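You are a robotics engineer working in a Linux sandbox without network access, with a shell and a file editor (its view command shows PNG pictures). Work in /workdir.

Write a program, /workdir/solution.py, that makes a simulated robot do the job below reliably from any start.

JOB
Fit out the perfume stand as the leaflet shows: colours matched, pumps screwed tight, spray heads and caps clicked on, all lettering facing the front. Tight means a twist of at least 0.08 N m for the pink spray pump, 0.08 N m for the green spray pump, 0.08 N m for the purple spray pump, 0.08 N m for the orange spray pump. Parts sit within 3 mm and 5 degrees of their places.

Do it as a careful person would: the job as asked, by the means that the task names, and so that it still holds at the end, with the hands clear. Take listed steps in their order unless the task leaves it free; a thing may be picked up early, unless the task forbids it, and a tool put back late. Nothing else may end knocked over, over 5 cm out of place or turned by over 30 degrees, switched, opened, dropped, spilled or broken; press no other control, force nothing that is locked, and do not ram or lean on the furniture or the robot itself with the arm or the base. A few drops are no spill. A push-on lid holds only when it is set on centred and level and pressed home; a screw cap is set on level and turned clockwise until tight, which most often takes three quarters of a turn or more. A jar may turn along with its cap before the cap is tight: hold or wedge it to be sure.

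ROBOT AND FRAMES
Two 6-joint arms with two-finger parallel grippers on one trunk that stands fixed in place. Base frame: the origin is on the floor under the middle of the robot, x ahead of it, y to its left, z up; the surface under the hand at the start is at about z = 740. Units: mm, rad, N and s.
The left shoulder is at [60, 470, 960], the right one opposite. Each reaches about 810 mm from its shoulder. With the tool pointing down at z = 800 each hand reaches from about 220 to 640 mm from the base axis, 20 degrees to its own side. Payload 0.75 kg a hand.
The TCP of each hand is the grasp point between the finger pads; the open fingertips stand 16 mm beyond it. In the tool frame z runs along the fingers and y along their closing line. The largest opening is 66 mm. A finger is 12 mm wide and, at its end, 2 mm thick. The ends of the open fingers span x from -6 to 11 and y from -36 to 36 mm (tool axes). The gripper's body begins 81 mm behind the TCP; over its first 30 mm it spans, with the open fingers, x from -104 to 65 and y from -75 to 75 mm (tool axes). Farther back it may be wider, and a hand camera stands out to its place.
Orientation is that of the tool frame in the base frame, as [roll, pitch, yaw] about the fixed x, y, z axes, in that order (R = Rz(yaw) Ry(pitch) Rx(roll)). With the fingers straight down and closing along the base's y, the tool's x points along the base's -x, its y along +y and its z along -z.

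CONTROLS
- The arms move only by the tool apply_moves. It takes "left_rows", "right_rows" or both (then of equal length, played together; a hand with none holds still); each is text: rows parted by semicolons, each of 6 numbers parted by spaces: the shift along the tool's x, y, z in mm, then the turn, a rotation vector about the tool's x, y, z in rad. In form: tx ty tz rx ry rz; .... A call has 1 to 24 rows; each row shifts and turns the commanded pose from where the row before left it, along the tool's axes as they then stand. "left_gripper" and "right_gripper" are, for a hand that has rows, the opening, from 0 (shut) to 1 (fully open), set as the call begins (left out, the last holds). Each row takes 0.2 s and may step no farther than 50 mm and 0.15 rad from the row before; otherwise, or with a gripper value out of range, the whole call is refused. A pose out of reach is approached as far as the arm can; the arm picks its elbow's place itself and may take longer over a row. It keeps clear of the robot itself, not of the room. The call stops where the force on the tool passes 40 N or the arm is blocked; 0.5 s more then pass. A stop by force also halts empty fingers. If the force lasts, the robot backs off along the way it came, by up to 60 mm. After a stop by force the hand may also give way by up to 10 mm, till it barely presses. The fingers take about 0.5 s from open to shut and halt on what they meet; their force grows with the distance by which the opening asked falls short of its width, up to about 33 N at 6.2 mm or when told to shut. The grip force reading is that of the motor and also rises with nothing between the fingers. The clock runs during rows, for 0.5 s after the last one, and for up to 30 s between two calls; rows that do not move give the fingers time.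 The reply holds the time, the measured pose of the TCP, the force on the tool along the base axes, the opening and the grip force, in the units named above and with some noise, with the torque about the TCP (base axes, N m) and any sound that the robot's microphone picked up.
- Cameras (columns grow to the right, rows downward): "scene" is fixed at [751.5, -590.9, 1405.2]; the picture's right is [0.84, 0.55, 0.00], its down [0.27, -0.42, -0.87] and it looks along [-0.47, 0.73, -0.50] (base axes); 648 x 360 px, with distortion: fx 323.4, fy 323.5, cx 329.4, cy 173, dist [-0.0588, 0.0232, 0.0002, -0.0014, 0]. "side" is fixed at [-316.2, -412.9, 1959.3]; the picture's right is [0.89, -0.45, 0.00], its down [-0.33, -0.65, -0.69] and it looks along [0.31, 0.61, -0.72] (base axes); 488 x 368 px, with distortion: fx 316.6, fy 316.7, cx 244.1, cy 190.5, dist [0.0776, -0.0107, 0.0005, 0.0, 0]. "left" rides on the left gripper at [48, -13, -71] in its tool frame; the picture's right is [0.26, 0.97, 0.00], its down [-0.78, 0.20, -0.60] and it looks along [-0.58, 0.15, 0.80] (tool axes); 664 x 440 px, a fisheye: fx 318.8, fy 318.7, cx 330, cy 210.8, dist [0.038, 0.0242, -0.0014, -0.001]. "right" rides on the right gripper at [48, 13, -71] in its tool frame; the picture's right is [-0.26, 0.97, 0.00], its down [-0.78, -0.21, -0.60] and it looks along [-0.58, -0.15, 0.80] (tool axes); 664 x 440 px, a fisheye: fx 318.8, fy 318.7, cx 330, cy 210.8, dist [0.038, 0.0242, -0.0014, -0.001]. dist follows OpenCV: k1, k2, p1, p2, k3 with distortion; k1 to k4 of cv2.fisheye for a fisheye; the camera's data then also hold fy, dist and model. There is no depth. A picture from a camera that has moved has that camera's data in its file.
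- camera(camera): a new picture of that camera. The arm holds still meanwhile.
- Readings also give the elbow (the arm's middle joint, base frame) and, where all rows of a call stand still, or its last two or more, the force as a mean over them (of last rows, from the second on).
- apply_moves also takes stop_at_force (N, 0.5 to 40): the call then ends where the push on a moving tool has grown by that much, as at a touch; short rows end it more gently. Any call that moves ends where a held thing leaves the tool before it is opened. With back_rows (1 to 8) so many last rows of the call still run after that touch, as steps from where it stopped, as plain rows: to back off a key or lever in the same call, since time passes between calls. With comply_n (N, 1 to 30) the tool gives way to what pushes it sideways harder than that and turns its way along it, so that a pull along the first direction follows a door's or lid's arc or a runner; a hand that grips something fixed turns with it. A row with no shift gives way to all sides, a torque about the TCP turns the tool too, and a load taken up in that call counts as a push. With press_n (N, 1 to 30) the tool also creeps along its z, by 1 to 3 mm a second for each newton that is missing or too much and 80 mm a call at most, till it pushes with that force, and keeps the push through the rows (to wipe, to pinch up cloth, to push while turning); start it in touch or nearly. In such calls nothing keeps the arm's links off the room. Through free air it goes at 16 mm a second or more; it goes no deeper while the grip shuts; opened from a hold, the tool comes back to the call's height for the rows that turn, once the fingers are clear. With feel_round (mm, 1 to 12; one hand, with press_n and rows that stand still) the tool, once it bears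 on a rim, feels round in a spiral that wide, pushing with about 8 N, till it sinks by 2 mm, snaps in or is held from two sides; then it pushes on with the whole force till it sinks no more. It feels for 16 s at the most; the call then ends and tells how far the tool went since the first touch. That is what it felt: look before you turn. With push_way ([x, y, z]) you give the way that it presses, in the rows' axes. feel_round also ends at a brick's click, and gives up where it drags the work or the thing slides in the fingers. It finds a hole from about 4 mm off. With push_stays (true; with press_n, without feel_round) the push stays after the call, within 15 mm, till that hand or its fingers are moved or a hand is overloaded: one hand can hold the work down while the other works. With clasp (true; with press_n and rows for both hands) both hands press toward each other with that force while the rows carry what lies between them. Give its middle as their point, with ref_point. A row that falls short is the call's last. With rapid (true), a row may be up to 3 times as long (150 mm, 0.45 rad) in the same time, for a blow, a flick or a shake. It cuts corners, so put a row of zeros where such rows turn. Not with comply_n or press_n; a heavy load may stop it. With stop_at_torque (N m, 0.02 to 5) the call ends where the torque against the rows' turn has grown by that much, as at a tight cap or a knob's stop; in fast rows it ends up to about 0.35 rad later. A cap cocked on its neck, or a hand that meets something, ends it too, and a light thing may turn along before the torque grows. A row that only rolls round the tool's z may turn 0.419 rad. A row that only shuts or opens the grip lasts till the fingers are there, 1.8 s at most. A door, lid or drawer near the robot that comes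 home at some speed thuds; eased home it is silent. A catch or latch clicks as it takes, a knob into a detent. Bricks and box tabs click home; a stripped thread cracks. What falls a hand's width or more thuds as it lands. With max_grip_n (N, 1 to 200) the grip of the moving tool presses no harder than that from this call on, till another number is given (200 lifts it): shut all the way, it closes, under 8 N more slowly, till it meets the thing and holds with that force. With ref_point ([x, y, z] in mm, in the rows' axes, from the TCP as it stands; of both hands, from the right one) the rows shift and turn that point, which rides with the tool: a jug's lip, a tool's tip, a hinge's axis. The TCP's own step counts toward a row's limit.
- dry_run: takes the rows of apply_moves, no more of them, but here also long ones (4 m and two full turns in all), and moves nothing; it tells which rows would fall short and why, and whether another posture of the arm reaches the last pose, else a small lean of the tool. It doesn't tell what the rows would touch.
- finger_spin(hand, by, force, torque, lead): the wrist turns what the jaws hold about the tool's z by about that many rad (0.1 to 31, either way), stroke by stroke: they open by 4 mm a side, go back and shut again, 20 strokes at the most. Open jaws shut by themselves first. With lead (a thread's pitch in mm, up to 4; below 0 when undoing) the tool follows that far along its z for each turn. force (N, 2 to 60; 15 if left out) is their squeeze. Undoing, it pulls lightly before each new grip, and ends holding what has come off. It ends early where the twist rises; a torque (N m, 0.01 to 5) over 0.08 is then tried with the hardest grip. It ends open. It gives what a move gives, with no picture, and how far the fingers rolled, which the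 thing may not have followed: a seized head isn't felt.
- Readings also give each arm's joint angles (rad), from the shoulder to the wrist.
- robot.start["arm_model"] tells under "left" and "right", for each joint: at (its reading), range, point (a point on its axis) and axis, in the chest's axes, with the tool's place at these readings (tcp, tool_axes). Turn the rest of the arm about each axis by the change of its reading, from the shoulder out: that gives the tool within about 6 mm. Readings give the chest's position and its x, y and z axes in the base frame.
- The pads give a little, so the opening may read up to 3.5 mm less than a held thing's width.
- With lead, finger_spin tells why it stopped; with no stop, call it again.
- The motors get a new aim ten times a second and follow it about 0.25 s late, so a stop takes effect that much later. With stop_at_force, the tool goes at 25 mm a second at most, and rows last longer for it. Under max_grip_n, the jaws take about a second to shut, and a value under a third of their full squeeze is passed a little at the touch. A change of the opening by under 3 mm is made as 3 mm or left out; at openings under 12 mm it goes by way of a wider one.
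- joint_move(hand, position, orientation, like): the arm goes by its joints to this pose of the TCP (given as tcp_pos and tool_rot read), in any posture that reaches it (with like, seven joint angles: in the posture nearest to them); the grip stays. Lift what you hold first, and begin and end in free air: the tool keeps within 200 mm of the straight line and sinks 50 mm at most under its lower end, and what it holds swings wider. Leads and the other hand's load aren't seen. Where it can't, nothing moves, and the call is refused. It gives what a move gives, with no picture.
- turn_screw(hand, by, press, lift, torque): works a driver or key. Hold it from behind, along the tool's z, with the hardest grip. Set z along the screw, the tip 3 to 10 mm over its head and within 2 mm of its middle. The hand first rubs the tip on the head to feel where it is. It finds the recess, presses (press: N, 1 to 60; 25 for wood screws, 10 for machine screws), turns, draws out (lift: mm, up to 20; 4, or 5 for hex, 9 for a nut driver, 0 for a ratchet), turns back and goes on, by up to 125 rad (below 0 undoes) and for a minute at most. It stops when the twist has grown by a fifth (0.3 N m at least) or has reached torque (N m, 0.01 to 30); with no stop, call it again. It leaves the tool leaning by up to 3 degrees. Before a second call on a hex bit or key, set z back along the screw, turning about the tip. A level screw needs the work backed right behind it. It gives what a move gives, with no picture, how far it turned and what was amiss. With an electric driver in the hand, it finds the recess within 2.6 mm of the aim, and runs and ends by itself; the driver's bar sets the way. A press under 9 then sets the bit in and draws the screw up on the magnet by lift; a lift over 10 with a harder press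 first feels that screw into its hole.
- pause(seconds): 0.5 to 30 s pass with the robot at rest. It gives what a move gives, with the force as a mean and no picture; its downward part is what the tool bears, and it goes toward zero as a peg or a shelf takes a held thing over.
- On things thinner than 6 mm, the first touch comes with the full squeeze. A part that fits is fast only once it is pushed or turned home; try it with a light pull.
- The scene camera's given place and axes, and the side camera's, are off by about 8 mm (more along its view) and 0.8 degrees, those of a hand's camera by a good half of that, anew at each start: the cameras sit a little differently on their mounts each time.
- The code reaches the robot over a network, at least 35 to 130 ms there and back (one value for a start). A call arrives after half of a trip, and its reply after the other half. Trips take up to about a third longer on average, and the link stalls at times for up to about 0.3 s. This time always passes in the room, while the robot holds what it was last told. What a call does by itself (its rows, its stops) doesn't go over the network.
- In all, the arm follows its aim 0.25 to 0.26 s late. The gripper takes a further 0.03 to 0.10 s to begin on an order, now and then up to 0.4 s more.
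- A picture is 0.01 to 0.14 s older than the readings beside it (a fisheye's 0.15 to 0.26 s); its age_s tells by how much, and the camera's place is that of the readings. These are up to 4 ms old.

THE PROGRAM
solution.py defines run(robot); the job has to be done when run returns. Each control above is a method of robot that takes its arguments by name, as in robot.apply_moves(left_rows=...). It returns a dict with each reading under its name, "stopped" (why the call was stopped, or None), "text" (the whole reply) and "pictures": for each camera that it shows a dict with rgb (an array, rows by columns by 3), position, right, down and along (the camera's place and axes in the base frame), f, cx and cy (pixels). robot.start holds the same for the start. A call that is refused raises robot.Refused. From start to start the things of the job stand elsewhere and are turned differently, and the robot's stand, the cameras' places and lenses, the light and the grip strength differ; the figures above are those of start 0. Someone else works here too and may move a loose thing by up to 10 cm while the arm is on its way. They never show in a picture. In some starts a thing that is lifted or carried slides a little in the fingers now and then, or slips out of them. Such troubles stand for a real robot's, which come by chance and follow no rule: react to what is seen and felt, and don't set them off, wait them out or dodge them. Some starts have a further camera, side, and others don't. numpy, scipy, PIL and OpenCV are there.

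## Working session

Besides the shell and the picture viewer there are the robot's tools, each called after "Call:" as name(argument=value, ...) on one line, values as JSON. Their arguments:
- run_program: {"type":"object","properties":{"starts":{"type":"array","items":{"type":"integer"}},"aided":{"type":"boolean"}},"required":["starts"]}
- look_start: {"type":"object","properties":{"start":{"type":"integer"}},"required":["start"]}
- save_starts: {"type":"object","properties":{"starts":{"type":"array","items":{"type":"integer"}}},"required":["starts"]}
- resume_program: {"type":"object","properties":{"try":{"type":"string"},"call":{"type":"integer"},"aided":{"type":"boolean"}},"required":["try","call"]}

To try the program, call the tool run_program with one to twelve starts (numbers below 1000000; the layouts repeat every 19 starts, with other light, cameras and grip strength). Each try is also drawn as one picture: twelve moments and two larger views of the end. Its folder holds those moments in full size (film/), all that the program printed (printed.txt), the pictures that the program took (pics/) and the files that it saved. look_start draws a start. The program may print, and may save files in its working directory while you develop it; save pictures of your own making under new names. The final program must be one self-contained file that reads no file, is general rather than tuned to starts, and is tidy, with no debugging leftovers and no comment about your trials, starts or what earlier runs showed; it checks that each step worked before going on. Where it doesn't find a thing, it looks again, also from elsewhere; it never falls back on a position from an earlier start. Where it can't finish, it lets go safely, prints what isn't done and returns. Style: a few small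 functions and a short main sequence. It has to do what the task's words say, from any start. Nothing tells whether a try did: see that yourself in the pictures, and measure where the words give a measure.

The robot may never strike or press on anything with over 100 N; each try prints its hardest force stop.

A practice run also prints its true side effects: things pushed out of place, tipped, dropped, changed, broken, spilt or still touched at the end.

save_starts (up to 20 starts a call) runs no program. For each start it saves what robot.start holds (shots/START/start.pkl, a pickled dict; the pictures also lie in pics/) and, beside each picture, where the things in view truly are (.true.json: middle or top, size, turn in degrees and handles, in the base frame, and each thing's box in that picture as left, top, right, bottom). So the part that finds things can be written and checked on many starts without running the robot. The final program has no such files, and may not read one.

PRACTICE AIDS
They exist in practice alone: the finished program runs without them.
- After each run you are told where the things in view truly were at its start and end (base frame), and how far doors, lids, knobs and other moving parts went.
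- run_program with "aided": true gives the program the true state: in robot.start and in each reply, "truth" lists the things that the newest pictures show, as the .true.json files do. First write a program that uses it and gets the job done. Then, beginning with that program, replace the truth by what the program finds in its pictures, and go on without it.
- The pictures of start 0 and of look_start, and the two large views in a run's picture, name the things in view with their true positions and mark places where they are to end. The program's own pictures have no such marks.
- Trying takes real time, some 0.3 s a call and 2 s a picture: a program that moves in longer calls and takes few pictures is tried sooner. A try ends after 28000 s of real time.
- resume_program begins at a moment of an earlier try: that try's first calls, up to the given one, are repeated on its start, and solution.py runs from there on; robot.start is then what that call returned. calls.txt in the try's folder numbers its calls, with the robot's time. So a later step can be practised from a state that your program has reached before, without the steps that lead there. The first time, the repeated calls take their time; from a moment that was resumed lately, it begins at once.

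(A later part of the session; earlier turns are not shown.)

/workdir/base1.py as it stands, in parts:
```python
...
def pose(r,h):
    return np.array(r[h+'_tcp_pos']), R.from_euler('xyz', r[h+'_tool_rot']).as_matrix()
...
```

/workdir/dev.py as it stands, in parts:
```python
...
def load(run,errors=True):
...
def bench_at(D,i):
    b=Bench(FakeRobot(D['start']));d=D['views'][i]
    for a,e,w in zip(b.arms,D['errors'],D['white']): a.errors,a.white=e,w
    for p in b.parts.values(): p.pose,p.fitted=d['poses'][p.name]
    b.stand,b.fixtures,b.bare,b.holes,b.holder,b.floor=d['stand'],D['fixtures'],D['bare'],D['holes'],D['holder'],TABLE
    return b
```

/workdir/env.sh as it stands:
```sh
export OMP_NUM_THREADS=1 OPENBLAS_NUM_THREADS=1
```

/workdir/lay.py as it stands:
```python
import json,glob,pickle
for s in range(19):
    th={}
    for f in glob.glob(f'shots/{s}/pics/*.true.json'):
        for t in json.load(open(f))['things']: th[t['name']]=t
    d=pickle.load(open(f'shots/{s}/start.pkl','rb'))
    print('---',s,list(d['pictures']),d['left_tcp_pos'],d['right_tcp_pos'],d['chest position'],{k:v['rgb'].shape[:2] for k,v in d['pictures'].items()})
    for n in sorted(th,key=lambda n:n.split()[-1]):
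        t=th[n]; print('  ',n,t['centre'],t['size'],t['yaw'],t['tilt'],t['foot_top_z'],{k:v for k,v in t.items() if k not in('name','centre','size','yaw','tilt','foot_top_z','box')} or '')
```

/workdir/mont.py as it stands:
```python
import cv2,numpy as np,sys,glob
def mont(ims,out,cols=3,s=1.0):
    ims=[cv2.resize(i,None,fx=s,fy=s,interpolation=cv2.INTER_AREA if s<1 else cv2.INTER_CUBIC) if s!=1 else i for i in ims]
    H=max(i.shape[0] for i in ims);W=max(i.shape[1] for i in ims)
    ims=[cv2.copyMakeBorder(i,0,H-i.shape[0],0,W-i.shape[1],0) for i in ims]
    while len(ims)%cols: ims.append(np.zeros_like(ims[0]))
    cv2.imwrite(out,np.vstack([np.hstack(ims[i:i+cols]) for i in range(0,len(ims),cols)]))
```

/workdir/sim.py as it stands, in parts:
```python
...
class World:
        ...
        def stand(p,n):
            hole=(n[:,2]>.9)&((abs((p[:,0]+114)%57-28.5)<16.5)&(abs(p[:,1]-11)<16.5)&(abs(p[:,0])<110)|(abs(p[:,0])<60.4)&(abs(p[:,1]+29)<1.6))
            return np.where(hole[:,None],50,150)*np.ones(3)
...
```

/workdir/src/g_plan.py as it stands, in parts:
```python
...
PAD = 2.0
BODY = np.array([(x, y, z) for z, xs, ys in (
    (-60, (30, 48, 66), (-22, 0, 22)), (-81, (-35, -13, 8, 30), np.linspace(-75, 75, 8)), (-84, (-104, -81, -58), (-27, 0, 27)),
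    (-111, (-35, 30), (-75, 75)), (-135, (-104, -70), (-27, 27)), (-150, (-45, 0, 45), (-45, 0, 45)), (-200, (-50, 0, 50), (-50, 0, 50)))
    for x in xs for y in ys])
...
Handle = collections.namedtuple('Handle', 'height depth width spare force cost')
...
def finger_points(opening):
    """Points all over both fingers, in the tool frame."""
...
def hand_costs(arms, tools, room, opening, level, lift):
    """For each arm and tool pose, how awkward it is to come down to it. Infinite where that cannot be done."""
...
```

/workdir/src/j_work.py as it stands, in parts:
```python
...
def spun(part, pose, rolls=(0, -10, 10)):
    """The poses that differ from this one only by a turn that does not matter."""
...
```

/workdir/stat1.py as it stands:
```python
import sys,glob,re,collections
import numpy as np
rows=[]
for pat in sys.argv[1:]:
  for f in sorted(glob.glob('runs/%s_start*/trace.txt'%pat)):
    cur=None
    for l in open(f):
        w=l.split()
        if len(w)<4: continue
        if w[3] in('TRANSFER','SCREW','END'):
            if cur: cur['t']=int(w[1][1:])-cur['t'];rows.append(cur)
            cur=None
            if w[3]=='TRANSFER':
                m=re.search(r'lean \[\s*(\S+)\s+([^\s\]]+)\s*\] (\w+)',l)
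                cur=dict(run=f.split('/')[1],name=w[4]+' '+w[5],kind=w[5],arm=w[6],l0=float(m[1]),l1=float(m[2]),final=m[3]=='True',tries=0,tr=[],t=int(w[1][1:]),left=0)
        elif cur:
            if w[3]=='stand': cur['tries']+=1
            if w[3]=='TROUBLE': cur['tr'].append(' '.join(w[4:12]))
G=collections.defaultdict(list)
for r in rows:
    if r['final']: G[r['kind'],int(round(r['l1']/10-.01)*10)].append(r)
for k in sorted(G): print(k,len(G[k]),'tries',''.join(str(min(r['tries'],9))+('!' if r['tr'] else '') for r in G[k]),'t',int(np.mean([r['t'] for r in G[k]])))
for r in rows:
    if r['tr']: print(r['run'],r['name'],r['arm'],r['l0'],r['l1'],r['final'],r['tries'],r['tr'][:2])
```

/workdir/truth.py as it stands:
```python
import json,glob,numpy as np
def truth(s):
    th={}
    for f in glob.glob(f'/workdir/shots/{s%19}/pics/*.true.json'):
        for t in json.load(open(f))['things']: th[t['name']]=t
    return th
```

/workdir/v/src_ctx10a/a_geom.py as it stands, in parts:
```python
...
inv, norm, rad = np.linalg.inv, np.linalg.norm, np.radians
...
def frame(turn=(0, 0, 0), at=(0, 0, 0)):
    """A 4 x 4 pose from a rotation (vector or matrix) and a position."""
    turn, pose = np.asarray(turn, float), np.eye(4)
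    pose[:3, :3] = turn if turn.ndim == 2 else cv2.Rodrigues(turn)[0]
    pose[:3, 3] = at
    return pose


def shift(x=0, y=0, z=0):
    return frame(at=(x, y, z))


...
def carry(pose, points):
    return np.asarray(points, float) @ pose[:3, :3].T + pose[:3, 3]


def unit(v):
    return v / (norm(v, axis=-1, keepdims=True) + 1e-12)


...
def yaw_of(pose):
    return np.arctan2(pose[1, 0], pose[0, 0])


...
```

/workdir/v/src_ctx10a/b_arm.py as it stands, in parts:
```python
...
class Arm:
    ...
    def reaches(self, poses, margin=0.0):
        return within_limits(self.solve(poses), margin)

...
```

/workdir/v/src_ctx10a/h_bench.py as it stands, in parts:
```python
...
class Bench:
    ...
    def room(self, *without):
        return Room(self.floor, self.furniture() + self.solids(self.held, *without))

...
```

```bash
cd /workdir && cat t67.py t68.py dev.py ed.py build.sh exp/log.py exp/lim.py allsim.sh
```

```text
import dev
from dev import *
dev.note=lambda *a: print(' ',*a,end='')
D=pickle.load(open('runs/022_start106/dev.pkl','rb'))
for i,P in [(84,None)]+[(84,x[3][2]) for x in D['log'] if x[0]!='DBG' and x[3][0]=='identify' and x[3][1]=='purple pump'][1:4]:
    b=bench_at(D,i);p=b.parts['pump','purple']
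    if P is not None:
        z=P[1];x=unit(np.cross(Z,z));p.pose=frame(np.column_stack([x,np.cross(z,x),z]),P[0])
    t=time.time()
    try:
        arm,g,pl=plan(b,p);T=p.pose@g;print(arm.side,p.handle,'tool z',T[:3,2],'y',T[:3,1],'to',pl.poses[0][:3,3],pl.poses[0][:3,2],round(time.time()-t,1))
    except Trouble as e: print(e)
import dev
from dev import *
D=pickle.load(open('runs/022_start106/dev.pkl','rb'))
b=bench_at(D,84);p=b.parts['pump','purple'];room=b.room(p)
print(D['fixtures'][-2].min(0),D['fixtures'][-2].max(0))
rests=rests_for(b,p,room);print(len(rests),len(b.bare))
for h in HANDLES['pump']:
    g,ex=grasps_of('pump',h);start=Place(spun(p,p.pose,range(-40,41,10)),0,0,[])
    c=place_costs(b.arms,p,h,g,start,room)
    poses=np.array(start.poses);tools=(poses[None]@g[:,None]);tips=finger_points(h.width+2*h.spare)
    gap=room.gap(room.narrow,tools,tips);body=room.gap(room.wide,tools,BODY);lev=(tools[...,2,:3]@tips.T).min(-1)+tools[...,2,3]-carry(poses[0],p.body)[:,2].min()
    ok=(tools[...,2,2]<-.35)&b.arms[1].reaches(tools,.03)
    print(h,np.isfinite(c).sum(),c.min(),'ok',ok.sum(),'gap',(ok&(gap>.5)).sum(),'body',(ok&(gap>.5)&(body>4)).sum(),'lev',(ok&(gap>.5)&(body>4)&(lev>.3)).sum(),'best gap',gap[ok].max())
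    if np.isfinite(c).any():
        rc=np.array([place_costs(b.arms,p,h,g,r,room).min(-1) for r in rests]);print('  rest',(rc+c.min(-1)).min())
import pickle,glob,json,os,sys,time
from mont import mont
from truth import truth
import traceback
DBG=[]
def note(*a): pass
exec(''.join(open(f).read() for f in sorted(glob.glob('/workdir/src/*.py'))))
np.set_printoptions(precision=2, suppress=True, linewidth=200)
class FakeRobot:
    def __init__(s,start): s.start=start
def startof(s): return pickle.load(open(f'/workdir/shots/{s}/start.pkl','rb'))
def draw(view,edges=(),s=1,gamma=1,mask=False):
    im=(255*(view.image[...,::-1]/255).clip(0,1)**gamma).astype('u1')
    im=cv2.resize(im,None,fx=s,fy=s,interpolation=cv2.INTER_CUBIC)
    if mask:
        c,_=cv2.findContours(cv2.resize(view.free,None,fx=s,fy=s).astype('u1'),cv2.RETR_LIST,cv2.CHAIN_APPROX_NONE);cv2.drawContours(im,c,-1,(255,255,0),1)
    for e in edges:
        if e.view is not view: continue
        for u,hit,fr in zip(e.found-e.offsets[:,None]*e.normals,e.hits(),e.free):
            cv2.circle(im,tuple(np.round((u+.5)*s-.5).astype(int)),1,(0,255,0) if hit else (0,0,255) if fr else (255,0,0),-1)
    return im
def load(run,errors=True):
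    D=pickle.load(open(glob.glob(f'/workdir/runs/{run}/dev.pkl')[0],'rb'))
    arms={h:Arm(FakeRobot(D['start']),h) for h in ('left','right')};views=[]
    if errors and 'errors' in D:
        for a,e in zip(arms.values(),D['errors']): a.errors=e
    for i,v in enumerate(D['views']):
        a=arms[v['side']];a.joints,a.opening=v['joints'],v['opening']
        w=View(a,{**v['picture'],'rgb':cv2.imdecode(v['picture']['rgb'],1)});w.tag=v['tag'];w.index=i;w.truth=v['truth'];views.append(w)
    return D,arms,views
def crop(v,p,mm=55,size=300,im=None,s=1):
    u=v.project(np.array(p,float));r=mm*320/norm(np.array(p)-v.eye[:3,3])
    up=v.project(np.array(p,float)+Z)-u;a=np.arctan2(up[0],-up[1]);k=size/2/r/s;u=(u+.5)*s-.5
    R=k*np.array([[np.cos(a),np.sin(a)],[-np.sin(a),np.cos(a)]])
    return cv2.warpAffine(v.image[...,::-1].clip(0,255).astype('u1') if im is None else im,np.c_[R,size/2-R@u],(size,size),flags=cv2.INTER_CUBIC)
HEIGHT={'bottle':(0,70),'pump':(-48,27),'head':(0,14),'cap':(0,39),'plate':(0,22)}
def true_pose(t):
    k=t['name'].split()[-1];lo,hi=HEIGHT[k]
    return frame(rad(t['yaw'])*Z,t['centre'])@shift(z=-(lo+hi)/2)
def prep(run):
    D,arms,views=load(run)
    for a in arms.values(): a.white=white_of([v for v in views if v.arm is a and v.tag=='survey'],D['stand'])
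    return D,arms,views
def bench_at(D,i):
    b=Bench(FakeRobot(D['start']));d=D['views'][i]
    for a,e,w in zip(b.arms,D['errors'],D['white']): a.errors,a.white=e,w
    for p in b.parts.values(): p.pose,p.fitted=d['poses'][p.name]
    b.stand,b.fixtures,b.bare,b.holes,b.holder,b.floor=d['stand'],D['fixtures'],D['bare'],D['holes'],D['holder'],TABLE
    return b
def sub(f,a,b,n=1):
    import glob
    f=glob.glob('/workdir/src/'+f+'*')[0]
    s=open(f).read(); assert s.count(a)>=1,(f,a); open(f,'w').write(s.replace(a,b) if n==0 else s.replace(a,b,n))
def redef(f,name,text):
    import glob,re
    f=glob.glob('/workdir/src/'+f+'*')[0]
    s=open(f).read(); m=re.search(r'^( *)def %s\('%name,s,re.M); assert m,(f,name)
    ind=m.group(1); e=re.search(r'\n\n+(?= {0,%d}\S)'%len(ind),s[m.start():])
    end=m.start()+e.start() if e else len(s.rstrip())
    open(f,'w').write(s[:m.start()]+text.strip('\n')+s[end:])
#!/bin/sh
# build.sh final | dev [extra files]
cd /workdir
if [ "$1" = final ]; then cat src/*.py | grep -v -E '^\s*(note\(|DBG\.)' > solution.py
else shift; cat src/*.py exp/log.py "$@" > solution.py; fi
python -m py_compile solution.py && wc -l solution.py


import pickle, traceback, time, os
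np.set_printoptions(precision=2, suppress=True, linewidth=250)
DBG = []
DEV = {'views': [], 'log': [], 'calls': 0, 'time': 0, 'truth': {}, 'path': '.'}
def note(*a):
    if DBG and a[0] not in ('glide', 'lead'):
        DEV['log'].append(('DBG', list(DBG))); DBG.clear()
    DEV['log'].append((DEV['calls'], DEV['time'], len(DEV['views']), a))
    fmt = lambda x: '%.2f' % x if isinstance(x, (float, np.floating)) else '(' + ' '.join(map(fmt, x)) + ')' if isinstance(x, (tuple, list)) else str(x)
    with open(DEV['path'] + '/trace.txt', 'a') as f: f.write('c%d t%.0f v%d ' % (DEV['calls'], DEV['time'], len(DEV['views'])) + ' '.join(map(fmt, a)) + '\n')
LIMIT = 1e9
class TimeUp(BaseException): pass
class Spy:
    def __init__(s, robot): s.robot, s.start, s.Refused = robot, robot.start, robot.Refused
    def apply_moves(s, **k):
        r = s.robot.apply_moves(**k); DEV['calls'] += 1; DEV['time'] = r['time']
        if r['time'] > LIMIT: raise TimeUp
        extra = [l for l in r['text'].split('\n') if l and not l.startswith(('time', 'left', 'right', 'chest'))]
        if extra or r['stopped']: note('TEXT', r['stopped'], ' '.join(extra))
        DEV.setdefault('moves', []).append((DEV['calls'], k, {x: v for x, v in r.items() if x not in ('pictures', 'truth')}))
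        return r
    def camera(s, **k):
        r = s.robot.camera(**k); DEV['calls'] += 1
        DEV['truth'] = {**DEV['truth'], **{t['name']: t for t in r.get('truth') or []}}
        return r
_view_init = View.__init__
def _init(self, arm, picture=None):
    picture = picture or arm.robot.camera(camera=arm.side)['pictures'][arm.side]
    _view_init(self, arm, picture)
    self.index = len(DEV['views']); b = DEV['bench']
    DEV['views'].append(dict(side=arm.side, joints=arm.joints, opening=arm.opening, errors=arm.errors.copy(), tag='survey' if b.floor > TABLE else 'work', time=DEV['time'],
        truth=DEV['truth'], stand=b.stand, hold=b.hold, held=b.held and b.held.name, poses={p.name: (p.pose, p.fitted) for p in b.parts.values()},
        picture={**picture, 'rgb': cv2.imencode('.webp', picture['rgb'], [cv2.IMWRITE_WEBP_QUALITY, 97])[1]}))
View.__init__ = _init
_bench_init = Bench.__init__
def _binit(self, robot):
    _bench_init(self, robot); DEV['bench'] = self
Bench.__init__ = _binit
def dump(robot):
    b = DEV['bench']
    D = {k: v for k, v in DEV.items() if k != 'bench'}
    D.update(start=dict(robot.start), errors=[a.errors for a in b.arms], white=[a.white for a in b.arms], fixtures=b.fixtures, bare=b.bare, holes=b.holes, holder=b.holder)
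    D['log'] = [x if x[0] == 'DBG' else (*x[:3], tuple(str(y) if isinstance(y, Exception) else y for y in x[3])) for x in D['log']]
    pickle.dump(D, open(DEV['path'] + '/dev.pkl', 'wb'))
_survey = survey
def survey(bench):
    _survey(bench); DEV['stand'] = bench.stand; note('SURVEYED', len(bench.bare), 'cpu', time.process_time())
_run = run
def run(robot):
    try: _run(Spy(robot))
    except TimeUp: note('TIME UP')
    except Exception: note('CRASH', traceback.format_exc()); raise
    finally:
        note('END', 'cpu', time.process_time(), [p.name for p in DEV['bench'].parts.values() if not p.done()]); dump(robot)
LIMIT = 1800
#!/bin/sh
# allsim.sh mode "list1" "list2"
cd /workdir; . ./env.sh
timeout 570 python sim.py $1 $2 > v/o1.txt 2>&1 & timeout 570 python sim.py $1 $3 > v/o2.txt 2>&1; wait
cat v/o1.txt v/o2.txt | grep -v "Not done: nothing" | sed "s/('finger hits', '\(green\|purple\) cap')//" | cut -c1-260 | uniq -c
```

```bash
cd /workdir && . ./env.sh && timeout 200 python t67.py; timeout 200 python t68.py; ls runs/022_start106; python lay.py 2>/dev/null | sed -n 1,3p | cut -c1-300
```

```text
  plan 40.2right Handle(height=-20, depth=12, width=3, spare=4, force=15, cost=4) tool z [ 0.47 -0.16 -0.87] y [-0.76  0.43 -0.49] to [252.71  35.79 752.46] [ 0.85  0.49 -0.18] 2.9
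  plan infthe purple pump cannot be carried to its place
  plan infthe purple pump cannot be carried to its place
  plan infthe purple pump cannot be carried to its place
[ 463.88 -290.97  740.  ] [494.67 -67.29 801.  ]
398 41
Handle(height=12, depth=10, width=19.2, spare=6, force=25, cost=0) 0 inf ok 99 gap 0 body 0 lev 0 best gap -14.821037991243543
Handle(height=14, depth=10, width=19.2, spare=6, force=25, cost=0.4) 0 inf ok 101 gap 0 body 0 lev 0 best gap -13.501139604298373
Handle(height=-20, depth=12, width=3, spare=4, force=15, cost=4) 3 16.49866398046943 ok 93 gap 4 body 2 lev 2 best gap 17.316272235386577
  rest 16.5193970942199
Handle(height=-32, depth=12, width=3, spare=4, force=15, cost=4) 0 inf ok 89 gap 0 body 0 lev 0 best gap -32.050723331815334
Handle(height=-43, depth=12, width=3, spare=4, force=15, cost=4) 6 16.76062463355868 ok 84 gap 7 body 3 lev 3 best gap 23.057476160621604
  rest 16.780748926216322
calls.txt
dev.pkl
film
film.png
pics
printed.txt
solution.py
trace.txt
--- 0 ['scene', 'right', 'left', 'side'] [360.6, 211.2, 985.9] [340.9, -94.7, 1009.2] [-0.1, -0.3, 960.1] {'scene': (360, 648), 'right': (440, 664), 'left': (440, 664), 'side': (368, 488)}
   pink perfume bottle [543.0, 400.0, 775.0] [32.0, 32.0, 70.0] -121.0 0 [740.0, 810.0] 
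   green perfume bottle [356.0, 369.0, 783.0] [32.0, 32.0, 70.0] -77.0 0 [748.0, 818.0] 
```

```bash
cd /workdir && . ./env.sh && grep -n "purple pump" runs/022_start106/trace.txt | head -20 | cut -c1-200; python - <<'E'
import json,glob
for s in (9,10,11):
    T={}
    for f in glob.glob(f'shots/{s}/pics/*.true.json'):
        d=json.load(open(f))
        for t in (d if isinstance(d,list) else d.get('things',[])): T[t['name']]=t
    for k,t in T.items():
        if 'pump' in k or 'rack' in k or 'cap' in k: print(s,k,t.get('centre'),t.get('size'),t.get('yaw'))
E
```

```text
7:c59 t102 v28 identify purple pump ([447.87 -94.67 761.16] [-0.36 -0.9  -0.22]) [-0.11]
228:c385 t645 v85 TROUBLE the purple pump cannot be carried to its place 
229:c400 t679 v90 identify purple pump ([450.62 -96.55 760.1 ] [-0.36 -0.92 -0.17]) [-0.09]
231:c400 t679 v90 TROUBLE the purple pump cannot be carried to its place 
232:c414 t708 v95 identify purple pump ([450.75 -96.4  759.95] [-0.37 -0.91 -0.17]) [-0.09]
290:c496 t843 v107 TROUBLE the purple pump cannot be carried to its place 
291:c511 t876 v112 identify purple pump ([450.78 -96.62 759.98] [-0.36 -0.92 -0.18]) [-0.09]
293:c511 t876 v112 TROUBLE the purple pump cannot be carried to its place 
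294:c525 t906 v117 identify purple pump ([450.8  -96.6  760.03] [-0.36 -0.92 -0.18]) [-0.09]
296:c525 t906 v117 TROUBLE the purple pump cannot be carried to its place 
297:c539 t935 v122 identify purple pump ([450.56 -96.52 760.27] [-0.36 -0.92 -0.18]) [-0.09]
299:c539 t935 v122 TROUBLE the purple pump cannot be carried to its place 
300:c553 t965 v127 identify purple pump ([450.68 -96.43 760.41] [-0.35 -0.92 -0.19]) [-0.09]
302:c553 t965 v127 TROUBLE the purple pump cannot be carried to its place 
303:c567 t994 v132 identify purple pump ([450.77 -96.51 760.38] [-0.36 -0.92 -0.18]) [-0.09]
305:c567 t994 v132 TROUBLE the purple pump cannot be carried to its place 
306:c581 t1024 v137 identify purple pump ([450.9  -96.36 760.05] [-0.37 -0.92 -0.17]) [-0.08]
447:c796 t1336 v176 END cpu 109.45 (purple pump purple head purple cap)
9 pink spray pump [483.0, -172.0, 761.0] [25.0, 25.0, 75.0] -142.0
9 pink perfume cap [444.0, -214.0, 767.0] [27.0, 26.0, 39.0] -92.0
9 green spray pump [518.0, -261.0, 791.0] [25.0, 25.0, 75.0] -92.0
9 green perfume cap [446.0, -169.0, 767.0] [27.0, 26.0, 39.0] -92.0
9 purple spray pump [522.0, -126.0, 791.0] [25.0, 25.0, 75.0] -92.0
9 purple perfume cap [443.0, -259.0, 767.0] [27.0, 26.0, 39.0] -92.0
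9 orange spray pump [519.0, -216.0, 791.0] [25.0, 25.0, 75.0] -92.0
10 pink spray pump [390.0, -187.0, 791.0] [25.0, 25.0, 75.0] -90.0
10 pink perfume cap [315.0, -232.0, 767.0] [27.0, 26.0, 39.0] -90.0
10 green spray pump [390.0, -277.0, 791.0] [25.0, 25.0, 75.0] -90.0
10 green perfume cap [315.0, -187.0, 767.0] [27.0, 26.0, 39.0] -90.0
10 purple spray pump [356.0, -111.0, 753.0] [25.0, 25.0, 75.0] 156.0
10 purple perfume cap [315.0, -277.0, 767.0] [27.0, 26.0, 39.0] -90.0
10 orange spray pump [390.0, -232.0, 791.0] [25.0, 25.0, 75.0] -90.0
11 pink spray pump [474.0, -141.0, 791.0] [25.0, 25.0, 75.0] -91.0
11 pink perfume cap [398.0, -185.0, 767.0] [27.0, 26.0, 39.0] -91.0
11 green spray pump [473.0, -231.0, 791.0] [25.0, 25.0, 75.0] -91.0
11 green perfume cap [399.0, -140.0, 767.0] [27.0, 26.0, 39.0] -91.0
11 purple spray pump [447.0, -92.0, 763.0] [25.0, 25.0, 75.0] -113.0
11 purple perfume cap [398.0, -230.0, 767.0] [27.0, 26.0, 39.0] -91.0
11 orange spray pump [473.0, -186.0, 791.0] [25.0, 25.0, 75.0] -91.0
```

```bash
cd /workdir && . ./env.sh && cat show.py | head -30; timeout 100 python show.py 022_start106:purple_pump:90:85,86,87,88,89 2>&1 | tail -3
```

```text
# show.py run part mm view... : crops round a part with its believed outline and the labels
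from dev import *
PAL=np.array([(180,100,255),(0,200,0),(200,0,130),(0,128,255),(0,215,255),(140,180,210),(110,110,110),(255,255,255),(0,0,0)],'u1')
def loadw(run):
    D,arms,views=load(run)
    for a,w in zip(arms.values(),D['white']): a.white=w
    return D,arms,views
def tiles(D,views,name,mm,ids,size=300,pose=None):
    col,kind=name.split();p=Part(kind,col);ims=[];lab=[]
    for i in ids:
        v=views[i];d=D['views'][i]
        P=pose if pose is not None else (v.arm.tool(v.joints)@d['hold'] if d['held']==name else d['poses'][name][0])
        if P is None: P=next(x['poses'][name][0] for x in D['views'][i::-1]+D['views'][i:] if x['poses'][name][0] is not None)
        p.pose=P
        im=draw(v,part_edges([v],col,p.pieces)(P,2),2)
        ims.append(crop(v,p.middle(),mm,size,im,2));cv2.putText(ims[-1],str(i),(3,14),0,.5,(0,0,255),1)
        v.labels_at(np.zeros(2));L=PAL[np.where(v.free>0,v.labels['all'],8)]
        lab.append(crop(v,p.middle(),mm,size,L))
    return np.vstack([np.hstack(ims),np.hstack(lab)])
if __name__=='__main__':
    rows=[]
    for spec in sys.argv[1:]:
        run,name,mm,ids=spec.split(':');D,arms,views=loadw(run);rows.append(tiles(D,views,name.replace('_',' '),float(mm),list(map(int,ids.split(',')))))
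    W=max(r.shape[1] for r in rows)
    cv2.imwrite('v/show.png',np.vstack([np.pad(r,((0,0),(0,W-r.shape[1]),(0,0))) for r in rows]))
```

View /workdir/v/show.png

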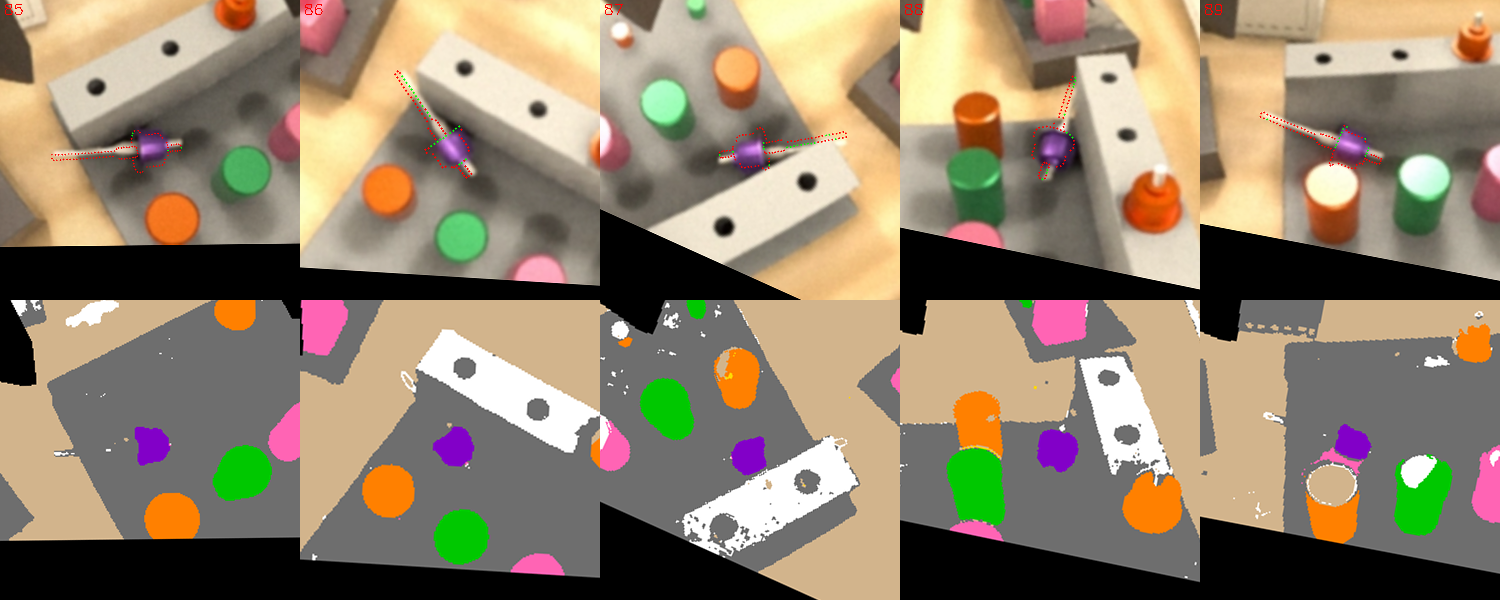

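```bash
cd /workdir && . ./env.sh && cat > t69.py <<'E'
import dev
from dev import *
D=pickle.load(open('runs/022_start106/dev.pkl','rb'))
b=bench_at(D,84);p=b.parts['pump','purple']
z=unit(np.array([-0.36,-0.92,-0.18]));x=unit(np.cross(Z,z));p.pose=frame(np.column_stack([x,np.cross(z,x),z]),[450.8,-96.6,760.0])
print('stand',b.stand[:3,3],np.degrees(yaw_of(b.stand)))
for q in b.parts.values():
    if q.pose is not None and norm(q.pose[:2,3]-p.pose[:2,3])<150: print(q.name,q.pose[:3,3],q.fitted)
def study(room,tag):
  print(tag)
  for hh in (12,-6,-14,-20,-26,-32,-38,-43,-46):
    h=Handle(hh,12,3,4,15,4) if hh<-11 else Handle(hh,10,19.2,4,25,0) if hh>0 else Handle(hh,12,6.4,4,25,0)
    leans=rad(np.arange(20,161,5.))
    g=np.array([frame(spin*Z,(0,0,h.height))@frame((np.pi+l*s)*Y)@shift(-PAD,0,-h.depth) for spin in rad([90,270]) for l in leans for s in (1,-1)])
    poses=np.array(spun(p,p.pose,range(-40,41,5)));tools=(poses[None]@g[:,None]).reshape(-1,4,4);tips=finger_points(h.width+2*h.spare)
    out=[]
    for arm in b.arms:
        ok=(tools[...,2,2]<-.35)&arm.reaches(tools,.03)
        gap=room.gap(room.narrow,tools,tips)>.5;tight=room.gap(room.tight,tools,tips)>.5;body=room.gap(room.wide,tools,BODY)>4;body2=room.gap(room.easy,tools,BODY)>2
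        lev=(tools[...,2,:3]@tips.T).min(-1)+tools[...,2,3]-carry(poses[0],p.body)[:,2].min()>.3
        c=hand_costs([arm],tools,room,h.width+2*h.spare,carry(poses[0],p.body)[:,2].min()+.3,50)[0]
        out.append('%s ok %d gap %d lev %d body2 %d body %d tight %d fin %d min %.1f'%(arm.side,ok.sum(),(ok&gap).sum(),(ok&gap&lev).sum(),(ok&gap&lev&body2).sum(),(ok&gap&lev&body).sum(),(ok&tight&lev&body).sum(),np.isfinite(c).sum(),c.min()))
    print(hh,' | '.join(out))
study(b.room(p),'as is')
study(b.room(p,b.parts['cap','orange']),'no orange cap')
study(b.room(p,*[q for q in b.parts.values() if q.fitted]),'empty stand')
E
timeout 300 python t69.py
```

```text
stand [454.73  98.41 770.12] 102.92035271248702
pink bottle [461.86  13.19 751.67] True
pink pump [462.07  13.16 809.87] True
purple pump [450.8 -96.6 760. ] False
orange pump [ 479.22 -179.42  803.1 ] False
green head [339.69 -89.05 747.63] False
purple head [ 339.29 -178.9   748.59] False
orange head [ 337.48 -143.77  748.85] False
pink cap [ 404.34 -178.68  748.59] False
green cap [ 404.45 -133.86  748.08] False
purple cap [ 404.53 -223.76  747.93] False
orange cap [404.8  -89.13 747.97] False
as is
12 left ok 41 gap 0 lev 0 body2 0 body 0 tight 0 fin 0 min inf | right ok 450 gap 0 lev 0 body2 0 body 0 tight 0 fin 0 min inf
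-6 left ok 69 gap 0 lev 0 body2 0 body 0 tight 0 fin 0 min inf | right ok 418 gap 0 lev 0 body2 0 body 0 tight 0 fin 0 min inf
-14 left ok 83 gap 3 lev 3 body2 2 body 0 tight 0 fin 0 min inf | right ok 408 gap 3 lev 3 body2 2 body 0 tight 0 fin 0 min inf
-20 left ok 92 gap 0 lev 0 body2 0 body 0 tight 0 fin 0 min inf | right ok 394 gap 0 lev 0 body2 0 body 0 tight 0 fin 0 min inf
-26 left ok 99 gap 0 lev 0 body2 0 body 0 tight 0 fin 0 min inf | right ok 385 gap 0 lev 0 body2 0 body 0 tight 0 fin 0 min inf
-32 left ok 111 gap 0 lev 0 body2 0 body 0 tight 0 fin 0 min inf | right ok 383 gap 0 lev 0 body2 0 body 0 tight 0 fin 0 min inf
-38 left ok 120 gap 0 lev 0 body2 0 body 0 tight 0 fin 0 min inf | right ok 374 gap 0 lev 0 body2 0 body 0 tight 0 fin 0 min inf
-43 left ok 125 gap 31 lev 31 body2 8 body 4 tight 0 fin 4 min 18.6 | right ok 362 gap 13 lev 13 body2 7 body 5 tight 0 fin 5 min 18.2
-46 left ok 131 gap 39 lev 39 body2 13 body 5 tight 0 fin 5 min 18.8 | right ok 358 gap 19 lev 19 body2 13 body 8 tight 0 fin 8 min 16.5
no orange cap
12 left ok 41 gap 7 lev 0 body2 0 body 0 tight 0 fin 0 min inf | right ok 450 gap 40 lev 0 body2 0 body 0 tight 0 fin 0 min inf
-6 left ok 69 gap 10 lev 10 body2 7 body 5 tight 0 fin 5 min 19.7 | right ok 418 gap 53 lev 53 body2 49 body 43 tight 0 fin 37 min 15.4
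-14 left ok 83 gap 5 lev 5 body2 4 body 2 tight 0 fin 2 min 20.2 | right ok 408 gap 34 lev 34 body2 27 body 15 tight 0 fin 15 min 15.9
-20 left ok 92 gap 0 lev 0 body2 0 body 0 tight 0 fin 0 min inf | right ok 394 gap 0 lev 0 body2 0 body 0 tight 0 fin 0 min inf
-26 left ok 99 gap 0 lev 0 body2 0 body 0 tight 0 fin 0 min inf | right ok 385 gap 0 lev 0 body2 0 body 0 tight 0 fin 0 min inf
-32 left ok 111 gap 0 lev 0 body2 0 body 0 tight 0 fin 0 min inf | right ok 383 gap 0 lev 0 body2 0 body 0 tight 0 fin 0 min inf
-38 left ok 120 gap 0 lev 0 body2 0 body 0 tight 0 fin 0 min inf | right ok 374 gap 0 lev 0 body2 0 body 0 tight 0 fin 0 min inf
-43 left ok 125 gap 31 lev 31 body2 8 body 4 tight 0 fin 4 min 18.6 | right ok 362 gap 14 lev 14 body2 8 body 6 tight 0 fin 6 min 18.2
-46 left ok 131 gap 39 lev 39 body2 13 body 5 tight 0 fin 5 min 18.8 | right ok 358 gap 19 lev 19 body2 13 body 8 tight 0 fin 8 min 16.5
empty stand
12 left ok 41 gap 0 lev 0 body2 0 body 0 tight 0 fin 0 min inf | right ok 450 gap 0 lev 0 body2 0 body 0 tight 0 fin 0 min inf
-6 left ok 69 gap 0 lev 0 body2 0 body 0 tight 0 fin 0 min inf | right ok 418 gap 0 lev 0 body2 0 body 0 tight 0 fin 0 min inf
-14 left ok 83 gap 3 lev 3 body2 3 body 3 tight 0 fin 3 min 19.5 | right ok 408 gap 3 lev 3 body2 3 body 3 tight 0 fin 3 min 17.7
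-20 left ok 92 gap 0 lev 0 body2 0 body 0 tight 0 fin 0 min inf | right ok 394 gap 0 lev 0 body2 0 body 0 tight 0 fin 0 min inf
-26 left ok 99 gap 0 lev 0 body2 0 body 0 tight 0 fin 0 min inf | right ok 385 gap 0 lev 0 body2 0 body 0 tight 0 fin 0 min inf
-32 left ok 111 gap 0 lev 0 body2 0 body 0 tight 0 fin 0 min inf | right ok 383 gap 0 lev 0 body2 0 body 0 tight 0 fin 0 min inf
-38 left ok 120 gap 0 lev 0 body2 0 body 0 tight 0 fin 0 min inf | right ok 374 gap 0 lev 0 body2 0 body 0 tight 0 fin 0 min inf
-43 left ok 125 gap 85 lev 85 body2 77 body 75 tight 24 fin 75 min 7.2 | right ok 362 gap 13 lev 13 body2 13 body 13 tight 0 fin 11 min 17.9
-46 left ok 131 gap 99 lev 99 body2 89 body 85 tight 55 fin 85 min 7.1 | right ok 358 gap 19 lev 19 body2 19 body 19 tight 2 fin 17 min 9.9
```

```bash
cd /workdir && . ./env.sh && grep -h -B1 "TRANSFER.*pump" runs/022_start104/trace.txt runs/022_start105/trace.txt | cut -c1-200 | grep -v "^--"; grep -h "TROUBLE\|END" runs/022_start104/trace.txt runs/022_start105/trace.txt | cut -c1-200; python stat1.py 022 | head -40
```

```text
c348 t536 v91 plan 24.40
c348 t536 v91 TRANSFER pink pump right lean [10.21 10.5 ] False [280.79  -7.29 752.46]
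c369 t572 v94 plan 19.30
c369 t572 v94 TRANSFER pink pump right lean [0.08 0.5 ] False [300.79 -47.29 752.46]
c391 t600 v98 plan 18.40
c391 t600 v98 TRANSFER pink pump left lean [25.08 25.5 ] False [597.29 339.21 752.46]
c414 t640 v102 plan 7.20
c414 t640 v102 TRANSFER pink pump left lean [40.43 60.  ] True [494.61 143.76 812.71]
c490 t771 v113 plan 6.00
c490 t771 v113 TRANSFER green pump right lean [39.99 40.  ] True [487.08  87.41 812.64]
c556 t879 v123 plan 3.60
c556 t879 v123 TRANSFER purple pump right lean [30.02 30.  ] True [479.97  30.54 812.9 ]
c640 t1005 v133 plan 1.90
c640 t1005 v133 TRANSFER orange pump right lean [15. 15.] True [472.27 -26.2  812.52]
c237 t388 v65 plan 4.00
c237 t388 v65 TRANSFER pink pump right lean [30. 30.] True [390.68 100.16 812.46]
c314 t524 v76 plan 1.90
c314 t524 v76 TRANSFER green pump right lean [15.02 15.  ] True [347.65  63.37 811.31]
c406 t661 v91 plan 18.90
c406 t661 v91 TRANSFER purple pump right lean [ 9.05 10.5 ] False [ 554.21 -387.29  752.46]
c429 t701 v95 plan 18.40
c429 t701 v95 TRANSFER purple pump right lean [25.19 25.5 ] False [ 554.21 -387.29  752.46]
c451 t729 v99 plan 19.60
c451 t729 v99 TRANSFER purple pump right lean [0.55 0.5 ] False [ 557.29 -384.21  752.46]
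c471 t762 v102 plan 18.90
c471 t762 v102 TRANSFER purple pump right lean [11.13 10.5 ] False [ 557.29 -384.21  752.46]
c492 t789 v106 plan 18.40
c492 t789 v106 TRANSFER purple pump right lean [27.4 25.5] False [ 609.21 -272.71  752.46]
c511 t818 v109 plan 18.30
c511 t818 v109 TRANSFER purple pump right lean [25.29 25.5 ] False [ 609.21 -272.71  752.46]
c531 t843 v112 plan 7.20
c531 t843 v112 TRANSFER purple pump right lean [39.79 60.  ] True [303.56  26.37 812.18]
c606 t976 v123 plan 0.00
c606 t976 v123 TRANSFER orange pump right lean [0.02 0.  ] True [259.95  -9.9  812.45]
c308 t477 v84 TROUBLE the orange bottle does not go into its seat 
c1037 t1572 v204 END cpu 85.58 ()
c959 t1496 v188 END cpu 88.20 ()
('bottle', 0) 31 tries 1111121111111211111111112111112 t 41
('bottle', 10) 5 tries 11113 t 52
('bottle', 20) 3 tries 311 t 54
('bottle', 30) 3 tries 18!5 t 101
('bottle', 40) 4 tries 2121 t 54
('bottle', 50) 1 tries 2 t 58
('bottle', 60) 2 tries 11 t 45
('cap', 0) 18 tries 1111111120!1!1121111 t 53
('cap', 10) 5 tries 11113! t 58
('cap', 20) 5 tries 31111 t 43
('cap', 30) 7 tries 1511112 t 49
('cap', 40) 4 tries 1112 t 49
('cap', 50) 2 tries 13 t 64
('cap', 60) 2 tries 11 t 45
('head', 0) 22 tries 1111111111110!111111111 t 37
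('head', 10) 5 tries 1111!1 t 120
('head', 20) 7 tries 1111111 t 34
('head', 30) 8 tries 11111111 t 44
('head', 40) 3 tries 8!1!1 t 90
('plate', 0) 4 tries 1211 t 62
('plate', 10) 8 tries 11111111 t 52
('pump', 0) 17 tries 11111111111111111 t 40
('pump', 10) 6 tries 413111 t 52
('pump', 20) 6 tries 111111 t 42
('pump', 30) 10 tries 21211110!0!2 t 42
('pump', 40) 5 tries 12211 t 50
('pump', 50) 3 tries 123 t 65
('pump', 60) 2 tries 11 t 41
022_start100 pink head right 40.0 40.0 True 8 ['the pink head does not go into its', 'there is no place to set the pink']
022_start104 orange bottle left 30.05 30.0 True 8 ['the orange bottle does not go into its']
022_start96 green pump left 29.89 30.0 True 0 ['the fingers did not close well on the']
022_start96 green pump left 29.9 30.0 True 0 ['the fingers did not close well on the']
022_start96 pink head left 0.41 0.06 True 0 ['the pink head is not where it was', 'the pink head is not to be seen']
022_start96 orange head left 15.01 14.98 True 1 ['the pink head is not to be seen', 'the pink head is not to be seen']
022_start97 purple head right 40.0 39.98 True 1 ['the right hand finds no free way']
022_start97 pink cap right 14.96 14.93 True 3 ['the right arm was stopped in row 6', 'the pink cap is not to be seen']
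022_start97 purple cap right 10.22 10.0 False 0 ['the fingers did not close well on the']
022_start97 orange cap left 1.04 0.09 True 0 ['the orange cap is not where it was']
022_start97 orange cap left 0.04 0.09 True 1 ['the pink cap is not to be seen', 'the pink cap is not to be seen']
```

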